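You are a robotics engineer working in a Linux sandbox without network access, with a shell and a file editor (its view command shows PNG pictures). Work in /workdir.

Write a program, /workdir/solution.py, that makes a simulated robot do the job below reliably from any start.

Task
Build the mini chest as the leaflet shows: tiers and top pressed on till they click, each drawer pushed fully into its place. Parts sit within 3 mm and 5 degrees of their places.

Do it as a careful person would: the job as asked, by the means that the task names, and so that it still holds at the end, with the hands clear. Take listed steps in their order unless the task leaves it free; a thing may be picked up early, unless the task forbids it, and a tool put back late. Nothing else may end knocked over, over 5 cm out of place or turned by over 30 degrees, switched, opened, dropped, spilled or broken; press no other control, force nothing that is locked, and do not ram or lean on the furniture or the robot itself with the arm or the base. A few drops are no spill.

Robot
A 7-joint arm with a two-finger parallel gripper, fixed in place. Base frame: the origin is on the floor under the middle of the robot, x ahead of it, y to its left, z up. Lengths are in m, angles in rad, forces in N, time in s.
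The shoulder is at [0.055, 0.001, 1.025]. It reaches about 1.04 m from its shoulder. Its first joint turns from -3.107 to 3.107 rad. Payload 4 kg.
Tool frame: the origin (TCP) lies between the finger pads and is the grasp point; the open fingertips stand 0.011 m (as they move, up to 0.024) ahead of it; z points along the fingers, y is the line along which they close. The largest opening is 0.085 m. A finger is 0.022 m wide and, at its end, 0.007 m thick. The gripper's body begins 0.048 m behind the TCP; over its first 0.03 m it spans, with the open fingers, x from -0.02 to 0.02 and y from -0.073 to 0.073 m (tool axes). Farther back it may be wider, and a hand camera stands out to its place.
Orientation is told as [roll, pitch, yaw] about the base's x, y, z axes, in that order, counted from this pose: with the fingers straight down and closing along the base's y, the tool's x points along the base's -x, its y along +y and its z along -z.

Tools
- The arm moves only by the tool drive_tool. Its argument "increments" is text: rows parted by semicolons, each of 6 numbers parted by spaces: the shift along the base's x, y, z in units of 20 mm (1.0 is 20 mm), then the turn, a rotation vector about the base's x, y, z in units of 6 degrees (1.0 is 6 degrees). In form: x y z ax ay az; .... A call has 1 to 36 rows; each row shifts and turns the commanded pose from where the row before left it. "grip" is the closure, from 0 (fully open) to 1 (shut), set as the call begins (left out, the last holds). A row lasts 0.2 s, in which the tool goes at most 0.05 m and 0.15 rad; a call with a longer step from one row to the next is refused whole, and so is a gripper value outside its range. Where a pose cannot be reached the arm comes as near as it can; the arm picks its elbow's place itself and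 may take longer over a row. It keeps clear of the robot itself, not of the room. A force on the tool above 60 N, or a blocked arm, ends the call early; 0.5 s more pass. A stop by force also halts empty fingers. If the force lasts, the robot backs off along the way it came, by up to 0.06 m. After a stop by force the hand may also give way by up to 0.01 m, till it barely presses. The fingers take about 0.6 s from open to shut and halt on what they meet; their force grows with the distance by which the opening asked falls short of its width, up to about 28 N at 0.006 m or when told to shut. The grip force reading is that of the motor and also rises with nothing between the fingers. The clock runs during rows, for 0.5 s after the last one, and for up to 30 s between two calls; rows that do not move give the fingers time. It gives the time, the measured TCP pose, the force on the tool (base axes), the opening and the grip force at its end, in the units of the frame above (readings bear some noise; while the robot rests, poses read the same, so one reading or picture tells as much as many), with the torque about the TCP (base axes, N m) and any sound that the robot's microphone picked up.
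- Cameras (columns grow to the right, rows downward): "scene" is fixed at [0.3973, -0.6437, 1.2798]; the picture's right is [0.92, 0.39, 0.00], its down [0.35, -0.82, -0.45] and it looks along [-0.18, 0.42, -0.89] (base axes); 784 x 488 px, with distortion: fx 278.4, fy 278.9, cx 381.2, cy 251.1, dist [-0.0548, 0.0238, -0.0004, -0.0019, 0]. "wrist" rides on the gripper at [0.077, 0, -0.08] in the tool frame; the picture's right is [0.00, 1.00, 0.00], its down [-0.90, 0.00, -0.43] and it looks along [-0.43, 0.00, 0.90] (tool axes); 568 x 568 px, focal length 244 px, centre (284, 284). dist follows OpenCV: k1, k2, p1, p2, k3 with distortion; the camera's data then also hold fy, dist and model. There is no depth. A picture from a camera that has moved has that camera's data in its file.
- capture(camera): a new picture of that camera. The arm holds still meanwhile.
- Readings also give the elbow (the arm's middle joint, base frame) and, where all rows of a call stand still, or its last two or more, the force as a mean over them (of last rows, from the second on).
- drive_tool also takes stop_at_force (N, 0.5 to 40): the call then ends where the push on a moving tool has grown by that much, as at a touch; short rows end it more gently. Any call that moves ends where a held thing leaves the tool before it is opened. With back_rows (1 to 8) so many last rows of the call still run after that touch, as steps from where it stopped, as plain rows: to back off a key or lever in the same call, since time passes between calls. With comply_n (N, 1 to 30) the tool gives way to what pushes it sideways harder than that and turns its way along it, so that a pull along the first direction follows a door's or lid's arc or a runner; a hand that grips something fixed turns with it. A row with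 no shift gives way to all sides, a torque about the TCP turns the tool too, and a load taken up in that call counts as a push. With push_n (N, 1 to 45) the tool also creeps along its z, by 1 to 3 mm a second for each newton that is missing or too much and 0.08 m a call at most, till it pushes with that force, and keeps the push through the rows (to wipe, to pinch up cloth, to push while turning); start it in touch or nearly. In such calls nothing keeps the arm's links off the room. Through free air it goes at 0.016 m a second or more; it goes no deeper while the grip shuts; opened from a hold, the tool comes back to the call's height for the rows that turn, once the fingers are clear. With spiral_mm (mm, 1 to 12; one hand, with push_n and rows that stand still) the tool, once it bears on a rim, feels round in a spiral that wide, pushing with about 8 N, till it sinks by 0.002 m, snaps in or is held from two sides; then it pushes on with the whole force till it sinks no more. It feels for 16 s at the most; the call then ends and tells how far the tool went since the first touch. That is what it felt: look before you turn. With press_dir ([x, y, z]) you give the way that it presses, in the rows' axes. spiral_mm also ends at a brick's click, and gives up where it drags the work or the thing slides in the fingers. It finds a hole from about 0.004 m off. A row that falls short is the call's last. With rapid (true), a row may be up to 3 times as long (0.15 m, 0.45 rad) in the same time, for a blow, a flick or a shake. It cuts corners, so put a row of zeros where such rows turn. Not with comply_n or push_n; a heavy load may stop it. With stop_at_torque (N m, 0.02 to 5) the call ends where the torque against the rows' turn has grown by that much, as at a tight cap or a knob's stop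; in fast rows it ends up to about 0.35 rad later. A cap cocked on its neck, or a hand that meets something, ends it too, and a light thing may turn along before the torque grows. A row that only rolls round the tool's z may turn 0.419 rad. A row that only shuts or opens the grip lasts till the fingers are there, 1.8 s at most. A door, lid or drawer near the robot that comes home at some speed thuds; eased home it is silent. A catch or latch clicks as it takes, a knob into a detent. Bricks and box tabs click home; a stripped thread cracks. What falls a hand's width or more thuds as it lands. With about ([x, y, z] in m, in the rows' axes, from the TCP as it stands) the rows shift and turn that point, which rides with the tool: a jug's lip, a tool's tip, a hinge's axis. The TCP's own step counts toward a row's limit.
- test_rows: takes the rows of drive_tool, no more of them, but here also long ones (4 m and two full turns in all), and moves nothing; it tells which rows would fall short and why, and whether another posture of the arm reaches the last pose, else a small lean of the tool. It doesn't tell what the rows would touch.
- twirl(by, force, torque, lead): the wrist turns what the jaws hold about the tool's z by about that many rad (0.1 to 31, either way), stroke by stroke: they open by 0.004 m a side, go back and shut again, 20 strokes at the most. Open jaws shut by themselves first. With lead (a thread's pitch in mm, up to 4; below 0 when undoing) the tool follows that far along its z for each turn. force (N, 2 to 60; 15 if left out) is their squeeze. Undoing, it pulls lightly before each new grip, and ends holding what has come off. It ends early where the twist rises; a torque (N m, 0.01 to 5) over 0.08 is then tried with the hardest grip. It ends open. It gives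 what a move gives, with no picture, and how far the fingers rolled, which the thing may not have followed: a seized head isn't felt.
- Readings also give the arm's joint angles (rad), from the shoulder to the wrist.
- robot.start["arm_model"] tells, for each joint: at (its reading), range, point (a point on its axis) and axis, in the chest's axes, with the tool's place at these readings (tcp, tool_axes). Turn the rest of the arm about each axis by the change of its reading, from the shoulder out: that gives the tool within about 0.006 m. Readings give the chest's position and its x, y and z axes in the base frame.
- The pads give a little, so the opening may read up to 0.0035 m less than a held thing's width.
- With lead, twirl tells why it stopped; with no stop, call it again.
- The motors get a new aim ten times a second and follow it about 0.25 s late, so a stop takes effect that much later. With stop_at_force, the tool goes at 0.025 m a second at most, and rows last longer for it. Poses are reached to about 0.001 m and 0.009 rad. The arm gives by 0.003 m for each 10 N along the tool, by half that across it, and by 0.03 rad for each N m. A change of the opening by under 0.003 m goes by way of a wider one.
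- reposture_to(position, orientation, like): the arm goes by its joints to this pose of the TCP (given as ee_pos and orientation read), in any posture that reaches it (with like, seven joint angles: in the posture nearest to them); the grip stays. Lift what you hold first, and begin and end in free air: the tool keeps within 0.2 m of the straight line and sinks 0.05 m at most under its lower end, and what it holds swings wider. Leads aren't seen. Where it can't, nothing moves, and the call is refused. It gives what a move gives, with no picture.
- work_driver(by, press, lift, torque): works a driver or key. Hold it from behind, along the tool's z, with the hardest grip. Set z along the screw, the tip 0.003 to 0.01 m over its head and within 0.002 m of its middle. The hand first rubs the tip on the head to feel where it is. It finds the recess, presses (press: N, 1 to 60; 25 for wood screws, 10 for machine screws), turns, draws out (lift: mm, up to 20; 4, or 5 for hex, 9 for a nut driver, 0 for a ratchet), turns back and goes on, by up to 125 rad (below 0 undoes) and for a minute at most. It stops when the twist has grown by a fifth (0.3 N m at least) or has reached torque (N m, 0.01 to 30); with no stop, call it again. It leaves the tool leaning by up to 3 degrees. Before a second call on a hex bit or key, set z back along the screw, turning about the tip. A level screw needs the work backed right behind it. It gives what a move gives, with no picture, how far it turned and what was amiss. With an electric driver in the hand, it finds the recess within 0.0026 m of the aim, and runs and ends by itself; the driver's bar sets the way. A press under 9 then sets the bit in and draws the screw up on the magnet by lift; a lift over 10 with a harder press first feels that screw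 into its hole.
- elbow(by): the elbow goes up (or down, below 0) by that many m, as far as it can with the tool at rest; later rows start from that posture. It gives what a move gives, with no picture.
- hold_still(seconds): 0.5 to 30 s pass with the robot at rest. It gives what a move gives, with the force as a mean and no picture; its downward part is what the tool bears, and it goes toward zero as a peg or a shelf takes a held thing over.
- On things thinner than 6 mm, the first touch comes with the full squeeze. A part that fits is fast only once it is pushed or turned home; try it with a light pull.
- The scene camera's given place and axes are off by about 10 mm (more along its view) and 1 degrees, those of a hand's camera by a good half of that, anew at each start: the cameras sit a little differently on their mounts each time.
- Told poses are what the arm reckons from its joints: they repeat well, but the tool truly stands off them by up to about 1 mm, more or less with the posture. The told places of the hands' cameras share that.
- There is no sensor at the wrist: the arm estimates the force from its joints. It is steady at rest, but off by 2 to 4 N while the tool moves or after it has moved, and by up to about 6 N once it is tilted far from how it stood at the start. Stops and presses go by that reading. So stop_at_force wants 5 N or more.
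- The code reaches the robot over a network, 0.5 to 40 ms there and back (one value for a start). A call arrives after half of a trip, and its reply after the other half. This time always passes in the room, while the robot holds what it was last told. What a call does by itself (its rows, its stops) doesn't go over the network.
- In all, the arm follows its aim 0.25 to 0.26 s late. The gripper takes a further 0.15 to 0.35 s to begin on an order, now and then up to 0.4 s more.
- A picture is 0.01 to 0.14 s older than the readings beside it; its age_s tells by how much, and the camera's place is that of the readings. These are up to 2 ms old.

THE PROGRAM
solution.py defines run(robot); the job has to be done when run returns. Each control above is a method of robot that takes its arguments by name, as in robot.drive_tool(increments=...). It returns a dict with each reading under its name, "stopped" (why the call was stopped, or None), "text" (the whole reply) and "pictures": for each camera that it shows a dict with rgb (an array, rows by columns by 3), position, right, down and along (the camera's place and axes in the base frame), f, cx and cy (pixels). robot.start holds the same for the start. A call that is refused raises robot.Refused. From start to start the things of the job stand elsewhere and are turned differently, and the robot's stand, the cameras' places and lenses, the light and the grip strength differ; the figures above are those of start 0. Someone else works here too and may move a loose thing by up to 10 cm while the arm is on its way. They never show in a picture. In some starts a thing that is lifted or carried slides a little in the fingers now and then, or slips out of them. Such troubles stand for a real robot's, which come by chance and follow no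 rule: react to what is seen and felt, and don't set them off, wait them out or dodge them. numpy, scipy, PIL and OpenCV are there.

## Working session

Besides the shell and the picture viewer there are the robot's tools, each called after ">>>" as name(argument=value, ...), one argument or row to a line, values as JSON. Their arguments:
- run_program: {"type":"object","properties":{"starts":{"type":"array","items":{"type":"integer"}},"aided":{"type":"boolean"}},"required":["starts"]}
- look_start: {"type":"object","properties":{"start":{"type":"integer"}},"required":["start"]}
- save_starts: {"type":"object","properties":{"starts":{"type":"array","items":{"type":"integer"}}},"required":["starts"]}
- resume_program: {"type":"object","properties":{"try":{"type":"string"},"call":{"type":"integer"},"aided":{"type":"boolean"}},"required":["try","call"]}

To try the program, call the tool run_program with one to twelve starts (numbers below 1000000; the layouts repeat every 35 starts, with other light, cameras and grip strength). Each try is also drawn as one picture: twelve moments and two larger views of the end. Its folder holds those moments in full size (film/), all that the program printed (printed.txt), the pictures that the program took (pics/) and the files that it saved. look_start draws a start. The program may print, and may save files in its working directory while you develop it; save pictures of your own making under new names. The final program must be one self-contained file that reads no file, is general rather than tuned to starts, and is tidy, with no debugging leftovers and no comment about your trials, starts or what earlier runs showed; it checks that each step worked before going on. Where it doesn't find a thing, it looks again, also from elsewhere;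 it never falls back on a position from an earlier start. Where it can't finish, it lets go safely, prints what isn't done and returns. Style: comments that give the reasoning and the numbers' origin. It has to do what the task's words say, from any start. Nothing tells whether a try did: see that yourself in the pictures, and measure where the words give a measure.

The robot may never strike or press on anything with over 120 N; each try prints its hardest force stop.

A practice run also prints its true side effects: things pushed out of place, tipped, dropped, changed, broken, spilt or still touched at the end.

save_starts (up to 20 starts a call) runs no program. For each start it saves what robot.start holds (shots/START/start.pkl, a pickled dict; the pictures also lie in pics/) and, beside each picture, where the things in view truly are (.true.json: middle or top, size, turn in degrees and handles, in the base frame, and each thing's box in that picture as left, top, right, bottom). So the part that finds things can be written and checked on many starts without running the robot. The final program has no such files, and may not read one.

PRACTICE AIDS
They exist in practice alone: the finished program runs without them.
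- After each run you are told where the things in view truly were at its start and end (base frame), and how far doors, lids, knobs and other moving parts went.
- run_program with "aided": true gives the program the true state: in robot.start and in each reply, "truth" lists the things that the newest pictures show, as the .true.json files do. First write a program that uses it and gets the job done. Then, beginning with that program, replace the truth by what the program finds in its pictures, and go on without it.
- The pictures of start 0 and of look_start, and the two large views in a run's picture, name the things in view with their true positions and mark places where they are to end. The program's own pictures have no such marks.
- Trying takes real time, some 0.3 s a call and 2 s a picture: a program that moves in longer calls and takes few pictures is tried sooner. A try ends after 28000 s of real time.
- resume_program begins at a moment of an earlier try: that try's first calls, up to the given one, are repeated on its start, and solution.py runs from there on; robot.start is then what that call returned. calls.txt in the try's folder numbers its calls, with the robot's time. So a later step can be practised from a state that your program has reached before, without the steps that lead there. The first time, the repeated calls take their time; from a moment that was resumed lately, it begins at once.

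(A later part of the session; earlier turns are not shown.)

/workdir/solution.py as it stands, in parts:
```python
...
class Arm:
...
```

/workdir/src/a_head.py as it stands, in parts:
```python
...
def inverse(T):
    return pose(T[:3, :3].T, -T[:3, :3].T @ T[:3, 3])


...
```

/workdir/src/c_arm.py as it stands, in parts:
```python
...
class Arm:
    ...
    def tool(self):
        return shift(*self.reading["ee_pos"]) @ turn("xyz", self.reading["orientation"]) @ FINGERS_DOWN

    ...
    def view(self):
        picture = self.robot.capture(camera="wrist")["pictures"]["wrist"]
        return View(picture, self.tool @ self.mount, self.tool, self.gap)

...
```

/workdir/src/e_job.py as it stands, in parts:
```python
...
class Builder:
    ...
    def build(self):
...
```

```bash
            if found.quality > GOOD_FIT - 0.07:
                views.append(view)
                poses.append(found.pose)
        if len(views) < 3:
            raise Trouble("the plinth does not show well enough to calibrate the camera")
        mount, plinth, miss = calibrate(views, poses, self.arm.mount, plinth)
        if miss > 0.5:
            raise Trouble("the views of the plinth do not agree")
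        self.arm.mount, self.bench = mount, Bench(plinth)
        for view in views:
            self.bench.update(view)

    def look_down(self, x, y, height, heading=0.0):
        """A look at a point of the board, if the arm gets there."""
        jig = self.bench.jig
        goal = looking_at(apply(jig, np.array([x, y, 0])), heading_of(jig) - np.pi / 2 + heading, 0, height)
        way = self.way_to(goal)
        if way:
            self.go(*way, opening=MAX_GAP, rest=2)
            self.look()

    def survey(self):
        """Looks until all loose parts are known: where each was last, along the board, then from aside."""
        lost = [part for part in self.bench.loose if not part.sure and part.pose is not None]
        looks = [(*apply(inverse(self.bench.jig), part.pose[:3, 3])[:2], 0.3) for part in lost]
        looks += [(x, -0.03, 0.36) for x in (0.27, 0, -0.27)]
        looks += [(x, y, 0.3, side * np.pi / 2) for y, side in ((-0.13, 1), (0.04, -1))
                  for x in side * np.array([-0.36, -0.12, 0.12, 0.36])]
        for look in looks:
            if all(part.sure for part in self.bench.loose):
                return
            self.look_down(*look)

    # -- taking and putting down --

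    def ranked(self, part, T, grips):
        """Those of the grips that reach the part at pose T and leave room, as (cost, grip), best first."""
        obstacles, ranks = self.bench.obstacles(part), []
        for grip in grips:
            tool = T @ grip.pose
            if in_reach(tool):
                room = clearance(apply(tool, grip.skin), obstacles[2:])
                if room > 3 * MM and clearance(apply(tool, grip.skin), obstacles[:2]) > MM:
                    stretch = max(0, np.linalg.norm(wrist_of(raised(tool, HOVER))) - 0.68)
                    strain = max(0, abs(twist_of(tool)) - 150 * DEG)
                    ranks.append((abs(grip.lean) + 10 * stretch + strain + 50 * max(0, 10 * MM - room)
                                  + 0.3 * (not grip.final) + 0.5 * grip.failures, grip))
        return sorted(ranks, key=lambda entry: entry[0])

    def choices(self, parts, grips):
        ranks = [(cost, part, grip) for part in parts if part.sure
                 for cost, grip in self.ranked(part, part.pose, grips)]
        return [(part, grip) for _, part, grip in sorted(ranks, key=lambda entry: entry[0])]

    def approach(self, part, grip):
        tool = part.pose @ grip.pose
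        return self.way_to(within_reach(raised(tool, HOVER)), [tool])

    def take(self, part, grip, way):
        """Follows the way to above the part, measures it from there and grips it."""
        self.go(*way, opening=MAX_GAP, rest=2)
        expected, part.sharpness = part.pose, 0.0
        if self.look() is not part.seen_in or not part.sure:
            part.sure = False
            raise Trouble(f"the {part} is not where it was")
        if part.kind == "top" and expected[:3, 0] @ part.pose[:3, 0] < 0:
            part.pose = part.pose @ HALF_TURN
        moved = offset(expected, part.pose)
        if np.linalg.norm(moved[:3]) > 15 * MM or np.linalg.norm(moved[3:]) > 12 * DEG \
                or not self.ranked(part, part.pose, [grip]):
            raise Trouble(f"the {part} lies otherwise than it seemed")
        tool = part.pose @ grip.pose
        self.go(raised(tool, 40 * MM), opening=grip.opening, rest=3)
        self.move(tool, stop_at_force=TOUCH)
        if self.arm.miss(tool) > 4 * MM:
            grip.failures += 1
            self.arm.move(raised(self.arm.tool, 40 * MM))
            raise Trouble(f"the fingers met something on the way to the {part}")
        self.arm.set_fingers(0)
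        if not max(grip.width - 5 * MM, 0.8 * MM) < self.arm.gap < grip.width + 3 * MM:
            grip.failures += 1
            self.arm.set_fingers(grip.opening)
            self.arm.move(raised(self.arm.tool, 40 * MM))
            raise Trouble(f"the fingers did not close on the {part}")
        self.held, self.grip, self.in_hand = part, grip, inverse(self.arm.tool) @ part.pose
        part.sure = False

    def carrying(self, T):
        """The tool pose that has the held part at T."""
        return T @ inverse(self.in_hand)

    def measure_held(self, view):
        for scatter in (CLOSE, spread(8, 8, 8, 12, 12, 5)):
            found = fit(view, self.held.shape, view.tool @ self.in_hand, scatter)
            if found.quality > GOOD_FIT:
                self.in_hand = inverse(view.tool) @ found.pose
                return
        raise Trouble(f"the {self.held} does not show in the fingers as it should")

    def let_go(self):
        part, self.held = self.held, None
        self.arm.set_fingers(self.grip.opening)
        return part

    def put_down(self, spot):
        self.travel(within_reach(self.carrying(raised(spot, 30 * MM))), [self.carrying(spot)])
        self.measure_held(self.arm.view())
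        self.go(self.carrying(raised(spot, 15 * MM)))
        self.move(self.carrying(raised(spot, -0.5 * MM)), stop_at_force=6)
        part = self.let_go()
        part.pose, part.sure, part.sharpness = spot, True, 0.0
        self.go(within_reach(raised(self.arm.tool, 40 * MM)))

    def spot_for(self, part, grip, spots, finals):
        """The first of the spots where this grip can leave the part, and one of `finals` take it."""
        for spot in spots:
            if in_reach(spot @ grip.pose) and abs(twist_of(spot @ grip.pose)) < 165 * DEG:
                handy = [final for final in finals if in_reach(raised(spot @ final.pose, HOVER))
                         and abs(twist_of(spot @ final.pose)) < 165 * DEG]
                if (handy or not finals) and self.ranked(part, spot, [grip]) \
                        and (not finals or any(self.ranked(part, spot, [final]) for final in handy)):
                    return spot
        return None

    def relocate(self, parts, finals):
        """Moves one of the parts to a place where one of the grips `finals` can take it."""
        spots = {}
        for part, grip in self.choices(parts, self.grips[parts[0].kind])[:25]:
            if part not in spots:
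                spots[part] = self.bench.spots(part)
            spot = self.spot_for(part, grip, spots[part], finals)
            way = None if spot is None else self.approach(part, grip)
            if way:
                self.take(part, grip, way)
                self.put_down(spot)
                return
        raise Trouble(f"no grip reaches the {parts[0]}")

    def fetch(self, kind, colour, places):
        """Takes such a part with a grip that also reaches the poses `places` at the chest."""
        parts = [part for part in self.bench.loose if (part.kind, part.colour) == (kind, colour)]
        finals = [grip for grip in self.grips[kind] if grip.final and all(
            in_reach(T @ grip.pose) and clearance(apply(T @ grip.pose, grip.skin), self.bench.fixtures()) > 2 * MM
            for T in places)]
        for _ in range(2):
            if not any(part.sure for part in parts):
                raise Trouble(f"no {colour} {kind} is to be seen")
            for part, grip in self.choices(parts, finals):
                tools = [T @ grip.pose for T in places]
                if not self.way_to(tools[0], tools[1:]):
                    finals.remove(grip) if grip in finals else None
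                    continue
                way = self.approach(part, grip)
                if way:
                    return self.take(part, grip, way)
            self.relocate(parts, finals)
        raise Trouble(f"the {colour} {kind} cannot be taken so that it can be built in")

    # -- tiers and top --

    def measure_chest(self, view, scatter=spread(1, 1, 0.5, 0.1, 0.1, 0.4)):
        others = [(part.shape.solid, self.bench.chest @ home) for part, home in self.bench.drawers]
        others += [(JIG.solid, self.bench.jig), *self.bench.hiders()[1:]]
        if self.held:
            others.append((self.held.shape.solid, view.tool @ self.in_hand))
        return fit(view, self.bench.built, self.bench.chest, scatter, others)

    def track_chest(self, view):
        """The plinth has play in its jig, and the arm's own error differs with its posture."""
        found = self.measure_chest(view)
        if found.quality > GOOD_FIT:
            self.bench.chest = found.pose

    def stack(self, kind, colour):
        bench = self.bench
        above = [shift(z=bench.height + PEG_HEIGHT + gap) for gap in (12 * MM, 2 * MM)]
        self.fetch(kind, colour, [bench.chest @ above[0], bench.chest @ above[1]])
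        for width in (3, 4, 6):
            self.travel(self.carrying(bench.chest @ above[0]), [self.carrying(bench.chest @ shift(z=bench.height))])
            view = self.arm.view()
            self.measure_held(view)
            self.track_chest(view)
            self.arm.settle(self.carrying(bench.chest @ above[1]), self.in_hand[:3, 3], 0.5 * MM)
            # The holes leave the pegs less than a millimetre; the spiral finds them if they miss.
            self.move(self.arm.tool, push_n=25, spiral_mm=width, press_dir=[0, 0, -1], rest=5)
            if "snap" in self.arm.heard:
                break
            self.move(raised(self.arm.tool, 25 * MM))
        else:
            raise Trouble(f"the {self.held} does not click on")
        part = self.let_go()
        bench.loose.remove(part)
        bench.built = bench.built.joined(part.shape, np.array([0, 0, bench.height]))
        bench.height += TIER_HEIGHT
        self.arm.move(within_reach(raised(self.arm.tool, 40 * MM)))

    # -- drawers --

    def look_at_chest(self):
        """From the front and above, the hand leaning as it does with a drawer."""
        chest = self.bench.chest
        self.travel(within_reach(chest @ shift(0, -0.1, 0.2) @ pointing(np.pi / 2, 22 * DEG)), opening=MAX_GAP)
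        view = self.look()
        self.track_chest(view)
        return view

    def clear_lane(self, home, colour):
        """Moves aside what lies in the way to this bay; a drawer of the colour wanted may stay."""
        lane = LANES * (0.6, 1, 1) + home[:3, 3] * (1, 0, 1) - (0, 0, 8 * MM)
        while True:
            inside = [part for part in self.bench.placed() if clearance(
                apply(part.pose, skin(part.shape.bounds[None], 6 * MM)), [(self.bench.chest, lane)]) < 0]
            if not inside:
                return
            self.relocate(inside, [grip for grip in self.grips["drawer"] if grip.final and grip.lean > 20 * DEG])

    def enter(self, home):
        """Lines the held drawer up with its bay and puts it half in."""
        bench = self.bench
        def tool(gap, aside=np.eye(4)):
            return self.carrying(bench.chest @ aside @ drawn_out(home, gap))
        def back():
            return apply(self.in_hand, np.array([0, DRAWER_HALF, 15 * MM]))
        self.travel(raised(tool(STAGING), 30 * MM), [tool(STAGING), tool(-INSERTION)])
        self.go(tool(STAGING), stop_at_force=TOUCH)
        for x, z in ((0, 0), (0, 0), (0.8, 0), (-0.8, 0), (0, 0.8), (0, -0.8)):
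            aside = shift(x * MM, 0, z * MM)
            view = self.arm.view()
            self.measure_held(view)
            self.track_chest(view)
            self.move(tool(8 * MM, aside), step=10 * MM)
            self.arm.settle(tool(2 * MM, aside), back(), 0.35 * MM)
            self.move(tool(-8 * MM, aside), stop_at_force=7, step=5 * MM)
            view = self.arm.view()
            self.measure_held(view)
            chest = self.measure_chest(view, spread(1, 2, 2, 3, 0.5, 1)).pose
            depth = apply(inverse(chest) @ view.tool, back())[1] + HALF_DEPTH
            if depth > 4 * MM:
                break
            self.move(self.arm.tool @ shift(*(self.arm.tool[:3, :3].T @ bench.chest[:3, 1]) * -(STAGING + 4 * MM)))
        else:
            raise Trouble(f"the {self.held} does not go into its bay")
        self.move(tool(-INSERTION, aside), stop_at_force=TOUCH, step=5 * MM)

    def push_home(self, home, lean, out, beyond):
        """Pushes the knob with shut fingers, from `out` before its place to `beyond` it."""
        def tool(y):
            # The fingers' leading edge meets the knob in its middle.
            return (self.bench.chest @ home @ shift(*KNOB) @ shift(y=y) @ pointing(np.pi / 2, lean)
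                    @ shift(11 * MM, 0, -tip_ahead(0)))
        self.go(tool(-out - 8 * MM), step=15 * MM)
        self.arm.set_fingers(0)
        self.move(tool(beyond), stop_at_force=TOUCH, step=5 * MM)
        self.move(tool(-20 * MM), step=15 * MM)

    def standing_out(self, view, part, home):
        """How far a drawer stands out of its place, or None if it is not in its bay."""
        chest = self.bench.chest
        others = [(self.bench.built.solid, chest)]
        fits = [fit(view, part.shape, chest @ home @ shift(y=-out), spread(0.7, 4, 0.7, 0.5, 0.5, 0.5), others)
                for out in np.array([0, 10, 20, 30, 40]) * MM]
        found = max(fits, key=lambda found: found.quality)
        return -offset(chest @ home, found.pose)[1] if found.quality > GOOD_FIT else None

    def fill(self, row, side, colour):
        bench = self.bench
        home = shift(side * BAY_X, DRAWER_HOME, PLINTH_HEIGHT + row * TIER_HEIGHT + BAY_FLOOR)
        self.clear_lane(home, colour)
        self.fetch("drawer", colour, [bench.chest @ drawn_out(home, gap) for gap in (STAGING, -INSERTION)])
        self.enter(home)
        part = self.let_go()
        bench.loose.remove(part)
        bench.drawers.append((part, home))
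        out = home[1, 3] - drawn_out(home, -INSERTION)[1, 3]
        self.push_home(home, self.grip.lean, out, 1.5 * MM)
        out = self.standing_out(self.look_at_chest(), part, home)
        print(f"{part} stands out by", out)

    # -- the whole --

    def recover(self):
        """Puts down what the hand holds and finds what is lost."""
        if self.held:
            self.held.pose = self.arm.tool @ self.in_hand
            spot = self.spot_for(self.held, self.grip, self.bench.spots(self.held), [])
            if spot is None:
                raise Trouble(f"there is no place to put the {self.held} down")
            self.put_down(spot)
        self.survey()

    def persist(self, name, step, *arguments):
        for _ in range(8):
            try:
                if self.bench and step != self.calibrate:
                    self.recover()
                step(*arguments)
                return True
            except (Trouble, self.robot.Refused) as trouble:
                print(f"{name}: {trouble}")
        return False

    def build(self):
        steps = [("finding the plinth", self.calibrate)]
        steps += [(f"{row[0]} tier", self.stack, "tier", row[0]) for row in LEAFLET]
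        steps += [("top", self.stack, "top", "white"), ("look at the chest", self.look_at_chest)]
        steps += [(f"{('left', 'right')[side > 0]} drawer of row {row + 1}", self.fill, row, side, colour)
                  for row in range(3) for side, colour in zip((-1, 1), LEAFLET[row][1:])]
        for done, step in enumerate(steps):
            if not self.persist(*step):
                print("Not done:", ", ".join(name for name, *_ in steps[done:]))
                return
        print("The chest is built.")


def run(robot):
    Builder(robot).build()
E
python3 - <<'E'
p='/workdir/src/a_head.py'; s=open(p).read()
s=s.replace("PLINTH_HEIGHT, TIER_HEIGHT, PEG_HEIGHT =","TABLE_HEIGHT = 0.73  # a table's usual height; it only aims the first look\nPLINTH_HEIGHT, TIER_HEIGHT, PEG_HEIGHT =")
open(p,'w').write(s)
E
cat > dev/util.py <<'E'
import sys,pickle,json,time,glob,os
sys.path.insert(0,'/workdir/dev')
exec(compile(''.join(open(f).read() for f in sorted(glob.glob('/workdir/src/*.py'))),'/workdir/dev/all.py','exec'))
open('/workdir/dev/all.py','w').write(''.join(open(f).read() for f in sorted(glob.glob('/workdir/src/*.py'))))
from mont import mont
def toolof(ee,o): return shift(*ee)@turn('xyz',o)@FINGERS_DOWN
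def draw(view,items,k=2,mask=True,others=()):
    im=cv2.resize(view.picture['rgb'][:,:,::-1],None,fx=k,fy=k,interpolation=cv2.INTER_CUBIC)
    if mask:
        c,_=cv2.findContours(cv2.resize(view.covered,None,fx=k,fy=k),cv2.RETR_LIST,cv2.CHAIN_APPROX_NONE); cv2.drawContours(im,c,-1,(255,255,0),1)
    for shape,T,label,*o in items:
        e=Edges(view,shape,T,o[0] if o else (),3); f,w=e.nearest(1.)
        for u,q in zip(e.pixels,w): cv2.circle(im,tuple(((u*k+(k-1)/2)*16).astype(int)),14,(0,255,0) if q>.5 else (0,255,255) if q>.2 else (0,0,255),-1,cv2.LINE_AA,4)
        u=np.clip(view.pixels(T[None,:3,3])[0]*k,-1e4,1e4); cv2.putText(im,label,(int(u[0])-20,int(u[1])),0,.5,(255,0,0),2)
    return im
def truth(s):
    T={}
    for c in ('scene','wrist'):
        for i,x in enumerate(json.load(open(f'/workdir/shots/{s}/pics/000_{c}.true.json'))['things']): T[(x['name'],tuple(x['centre']))]=x
    return list(T.values())
E
cat > dev/t2.py <<'E'
exec(open('/workdir/dev/util.py').read())
t=time.time(); G={k:grips_for(k) for k in('tier','top','drawer')}; print({k:(len(v),sum(g.final for g in v)) for k,v in G.items()},time.time()-t)
for k in G: print(k,sorted({(round(g.lean/DEG)) for g in G[k] if g.final}), sorted({(round(g.width/MM),round(g.lean/DEG)) for g in G[k] if g.lean>=0}))
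class R: pass
for s in range(35):
    r=R(); r.start=pickle.load(open(f'shots/{s}/start.pkl','rb')); b=Builder.__new__(Builder); b.robot=r
    bear,p=next(b.board_places()); T=truth(s); P=[x for x in T if 'plinth' in x['name']]; B=[x for x in T if 'board' in x['name']]
    if P: c=np.array(P[0]['centre'])-SHOULDER; print(s,'%.0f'%((bear-np.arctan2(c[1],c[0]))/DEG),len(T),end=' | ')
    else: print(s,'?',len(B),len(T),end=' | ')
E
python3 dev/t2.py
```

```text
{'tier': (134, 30), 'top': (210, 30), 'drawer': (176, 5)} 0.5637228488922119
tier [-35, -30, -25, -20, -15, -10, -5, 0, 5, 10, 15, 20, 25, 30, 35] [(4, 0), (4, 5), (4, 10), (4, 15), (4, 20), (4, 25), (4, 30), (4, 35), (5, 0), (5, 5), (5, 10), (5, 15), (5, 20), (5, 25), (5, 30), (5, 35), (10, 0), (10, 5), (10, 10), (10, 15), (10, 20), (10, 25), (10, 30), (10, 35)]
top [-35, -30, -25, -20, -15, -10, -5, 0, 5, 10, 15, 20, 25, 30, 35] [(4, 0), (4, 5), (4, 10), (4, 15), (4, 20), (4, 25), (4, 30), (4, 35), (5, 0), (5, 5), (5, 10), (5, 15), (5, 20), (5, 25), (5, 30), (5, 35), (10, 0), (10, 5), (10, 10), (10, 15), (10, 20), (10, 25), (10, 30), (10, 35)]
drawer [10, 15, 20, 25, 30] [(3, 0), (3, 5), (3, 10), (3, 15), (3, 20), (3, 25), (3, 30), (3, 35), (54, 0), (54, 5), (54, 10), (54, 15), (54, 20), (54, 25), (54, 30), (54, 35)]
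0 ? 0 11 | 1 -19 13 | 2 -14 12 | 3 5 13 | 4 15 12 | 5 ? 0 10 | 6 19 13 | 7 6 12 | 8 ? 0 12 | 9 -2 12 | 10 -2 12 | 11 18 13 | 12 10 12 | 13 ? 0 11 | 14 -18 12 | 15 ? 0 11 | 16 ? 0 11 | 17 16 13 | 18 ? 0 11 | 19 ? 0 10 | 20 ? 1 11 | 21 21 13 | 22 9 13 | 23 -10 12 | 24 -26 12 | 25 ? 0 12 | 26 ? 1 11 | 27 ? 0 10 | 28 -15 12 | 29 5 12 | 30 -16 13 | 31 -19 12 | 32 -7 13 | 33 9 13 | 34 17 13 | 
```

```bash
cd /workdir; ls runs/006_start1/pics | head -5; df -h /workdir | tail -1; cat > dev/hook.py <<'E'


# ======================= development hook =======================
import pickle as _pk, time as _tm, traceback as _tb
_LOG=open('log.txt','w'); _V=[]; _B=[None]
def _log(*a):
    b=_B[0]; print('%6.1f'%(b.arm.reading.get('time',0) if b else 0),*a,file=_LOG); _LOG.flush()
def _p(T,ref=None):
    b=_B[0]
    if ref is None: ref=b.bench.jig if b.bench else np.eye(4)
    D=inverse(ref)@T; e=Rotation.from_matrix(D[:3,:3]).as_euler('xyz',degrees=True)
    return '(%.1f %.1f %.1f | %.1f %.1f %.1f)'%(*(D[:3,3]*1000),*e)
_print=print
def print(*a,**k):
    if 'file' not in k: _log('PRINT',*a)
    _print(*a,**k)
_view=Arm.view
def _v(self):
    v=_view(self); v.index=len(_V); _V.append(dict(tool=v.tool,gap=v.gap,camera=v.camera,fits=[],pic={k:x for k,x in v.picture.items() if k!='rgb'})); _log('view',v.index); return v
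Arm.view=_v
_mv=Arm.move
def _m(self,*path,**o):
    t=_tm.time(); r=_mv(self,*path,**o); R=self.reading
    b=_B[0]; ref=b.bench.jig[:3,:3] if b.bench else np.eye(3)
    _log('  move',len(path),{k:(round(v,4) if isinstance(v,float) else v) for k,v in o.items()},'at',np.round((ref.T@(self.tool[:3,3]-(b.bench.jig[:3,3] if b.bench else 0)))*1000,1),'err',np.round(ref.T@(self.tool[:3,3]-path[-1][:3,3])*1000,1),'F',np.round(ref.T@np.array(R['ft_force']),1),'gap',R['finger_gap'],'q7',R['joint angles'][6],'elb',R['elbow'][2],r or '',self.heard,'%.1fs'%(_tm.time()-t))
    return r
Arm.move=_m
_cf=Arm.can_follow
def _c(self,path,then=()):
    t=_tm.time(); r=_cf(self,path,then); _log('  test',r,'%.1fs'%(_tm.time()-t)); return r
Arm.can_follow=_c
def _wrap(cls,name,after=None,before=None):
    f=getattr(cls,name)
    def g(self,*a,**k):
        if before: before(self,*a,**k)
        r=f(self,*a,**k)
        if after: after(self,r,*a,**k)
        return r
    setattr(cls,name,g)
def _rec(view,tag,shape,f):
    if hasattr(view,'index'): _V[view.index]['fits'].append((tag,(shape.solid,shape.tints,shape.points,shape.along),f.pose,f.quality))
_wrap(Bench,'_measure',lambda s,r,view,part,g,sc:(_log('    meas',part,'q %.2f vis %.2f'%(r.quality,r.visible),_p(r.pose,s.jig),'search' if sc is ROUGH else ''),_rec(view,str(part),part.shape,r)))
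_wrap(Builder,'take',before=lambda s,part,grip,way:_log('TAKE',part,_p(part.pose),'grip w',round(grip.width*1000),'lean',round(grip.lean/DEG),'final',grip.final))
_wrap(Builder,'put_down',before=lambda s,spot:_log('PUT',s.held,_p(spot)))
_fit=fit; _last=[None]
def fit(*a,**k):
    _last[0]=r=_fit(*a,**k); return r
_wrap(Builder,'measure_held',lambda s,r,view:(_log('    held q %.2f vis %.2f'%_last[0][1:],_p(s.in_hand,inverse(s.grip.pose)),'in chest',_p(view.tool@s.in_hand,s.bench.chest)),_rec(view,'held',s.held.shape,_last[0])))
_wrap(Builder,'measure_chest',lambda s,r,view,*a:(_log('    chest q %.2f vis %.2f'%r[1:],_p(r.pose)),_rec(view,'chest',s.bench.built,r)))
_wrap(Builder,'calibrate',lambda s,r:_log('CAL',_p(s.bench.jig,np.eye(4)),_p(s.arm.mount,_M0[0])))
_wrap(Builder,'persist',before=lambda s,name,*a:_log('STEP',name,'cpu %.0f wall %.0f'%(_tm.process_time(),_tm.time()-_T0)))
_M0=[None]; _T0=_tm.time()
def run(robot):
    b=_B[0]=Builder(robot); _M0[0]=b.arm.mount
    try: b.build()
    except Exception: print(_tb.format_exc())
    _log('END cpu %.0f wall %.0f'%(_tm.process_time(),_tm.time()-_T0))
    _pk.dump(_V,open('views.pkl','wb'))
E
cat > dev/build.sh <<'E'
#!/bin/bash
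cd /workdir; if [ "$1" = final ]; then cat src/*.py > solution.py; else cat src/*.py dev/hook.py $2 > solution.py; fi; python3 -m py_compile solution.py && wc -l solution.py
E
chmod +x dev/build.sh; dev/build.sh
```

```text
000_scene.json
000_scene.png
000_wrist.json
000_wrist.png
004_wrist.json
/dev/vda        252G  1.6G   80G   2% /
1390 solution.py
```

>>> run_program(
  starts=[1],
)

```text
start 1: the program ran to its end; ended at 703 s after 674 calls; force stops 0; side effects: mc drawer4 is still touched; picture: runs/011_start1/film.png
truly, at the start (base frame, m): little yellow drawer middle [0.259, -0.747, 0.744], turned -5.0 degrees; little white drawer middle [0.427, -0.183, 0.744], turned -28.0 degrees; little orange drawer middle [0.629, -0.12, 0.744], turned -45.0 degrees; little yellow drawer middle [0.544, -0.067, 0.744], turned -138.0 degrees; little white drawer middle [0.163, -0.677, 0.741], turned -56.0 degrees; little orange drawer middle [0.359, -0.502, 0.744], turned 139.0 degrees; purple drawer tier middle [0.087, -0.547, 0.752], turned -7.0 degrees; teal drawer tier middle [0.727, -0.227, 0.752], turned 95.0 degrees; pink drawer tier middle [0.332, -0.307, 0.752], turned 104.0 degrees; trinket top middle [0.58, -0.304, 0.738], turned -45.0 degrees; blue project board middle [0.414, -0.364, 0.729], turned -135.0 degrees; drawer plinth middle [0.456, -0.406, 0.739], turned -135.0 degrees; mini chest leaflet middle [0.612, -0.577, 0.853], turned -131.0 degrees
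truly, at the end (base frame, m): little yellow drawer middle [0.259, -0.747, 0.744], turned -5.0 degrees; little white drawer middle [0.428, -0.183, 0.744], turned -28.0 degrees; little orange drawer middle [0.629, -0.12, 0.744], turned -45.0 degrees; little yellow drawer middle [0.405, -0.301, 0.762], turned -137.0 degrees; little white drawer middle [0.163, -0.677, 0.741], turned -56.0 degrees; little orange drawer middle [0.359, -0.502, 0.744], turned 139.0 degrees; purple drawer tier middle [0.457, -0.407, 0.766], turned -136.0 degrees; teal drawer tier middle [0.457, -0.406, 0.806], turned -136.0 degrees; pink drawer tier middle [0.457, -0.406, 0.846], turned -136.0 degrees; trinket top middle [0.457, -0.406, 0.872], turned 44.0 degrees; blue project board middle [0.414, -0.364, 0.729], turned -135.0 degrees; drawer plinth middle [0.457, -0.407, 0.739], turned -136.0 degrees; mini chest leaflet middle [0.612, -0.577, 0.853], turned -131.0 degrees
left drawer of row 1: the yellow drawer does not go into its bay
left drawer of row 1: the yellow drawer does not go into its bay
left drawer of row 1: the yellow drawer does not go into its bay
left drawer of row 1: the yellow drawer does not go into its bay
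left drawer of row 1: the yellow drawer does not go into its bay
left drawer of row 1: the yellow drawer does not go into its bay
left drawer of row 1: the yellow drawer does not go into its bay
left drawer of row 1: the yellow drawer does not go into its bay
Not done: left drawer of row 1, right drawer of row 1, left drawer of row 2, right drawer of row 2, left drawer of row 3, right drawer of row 3
```

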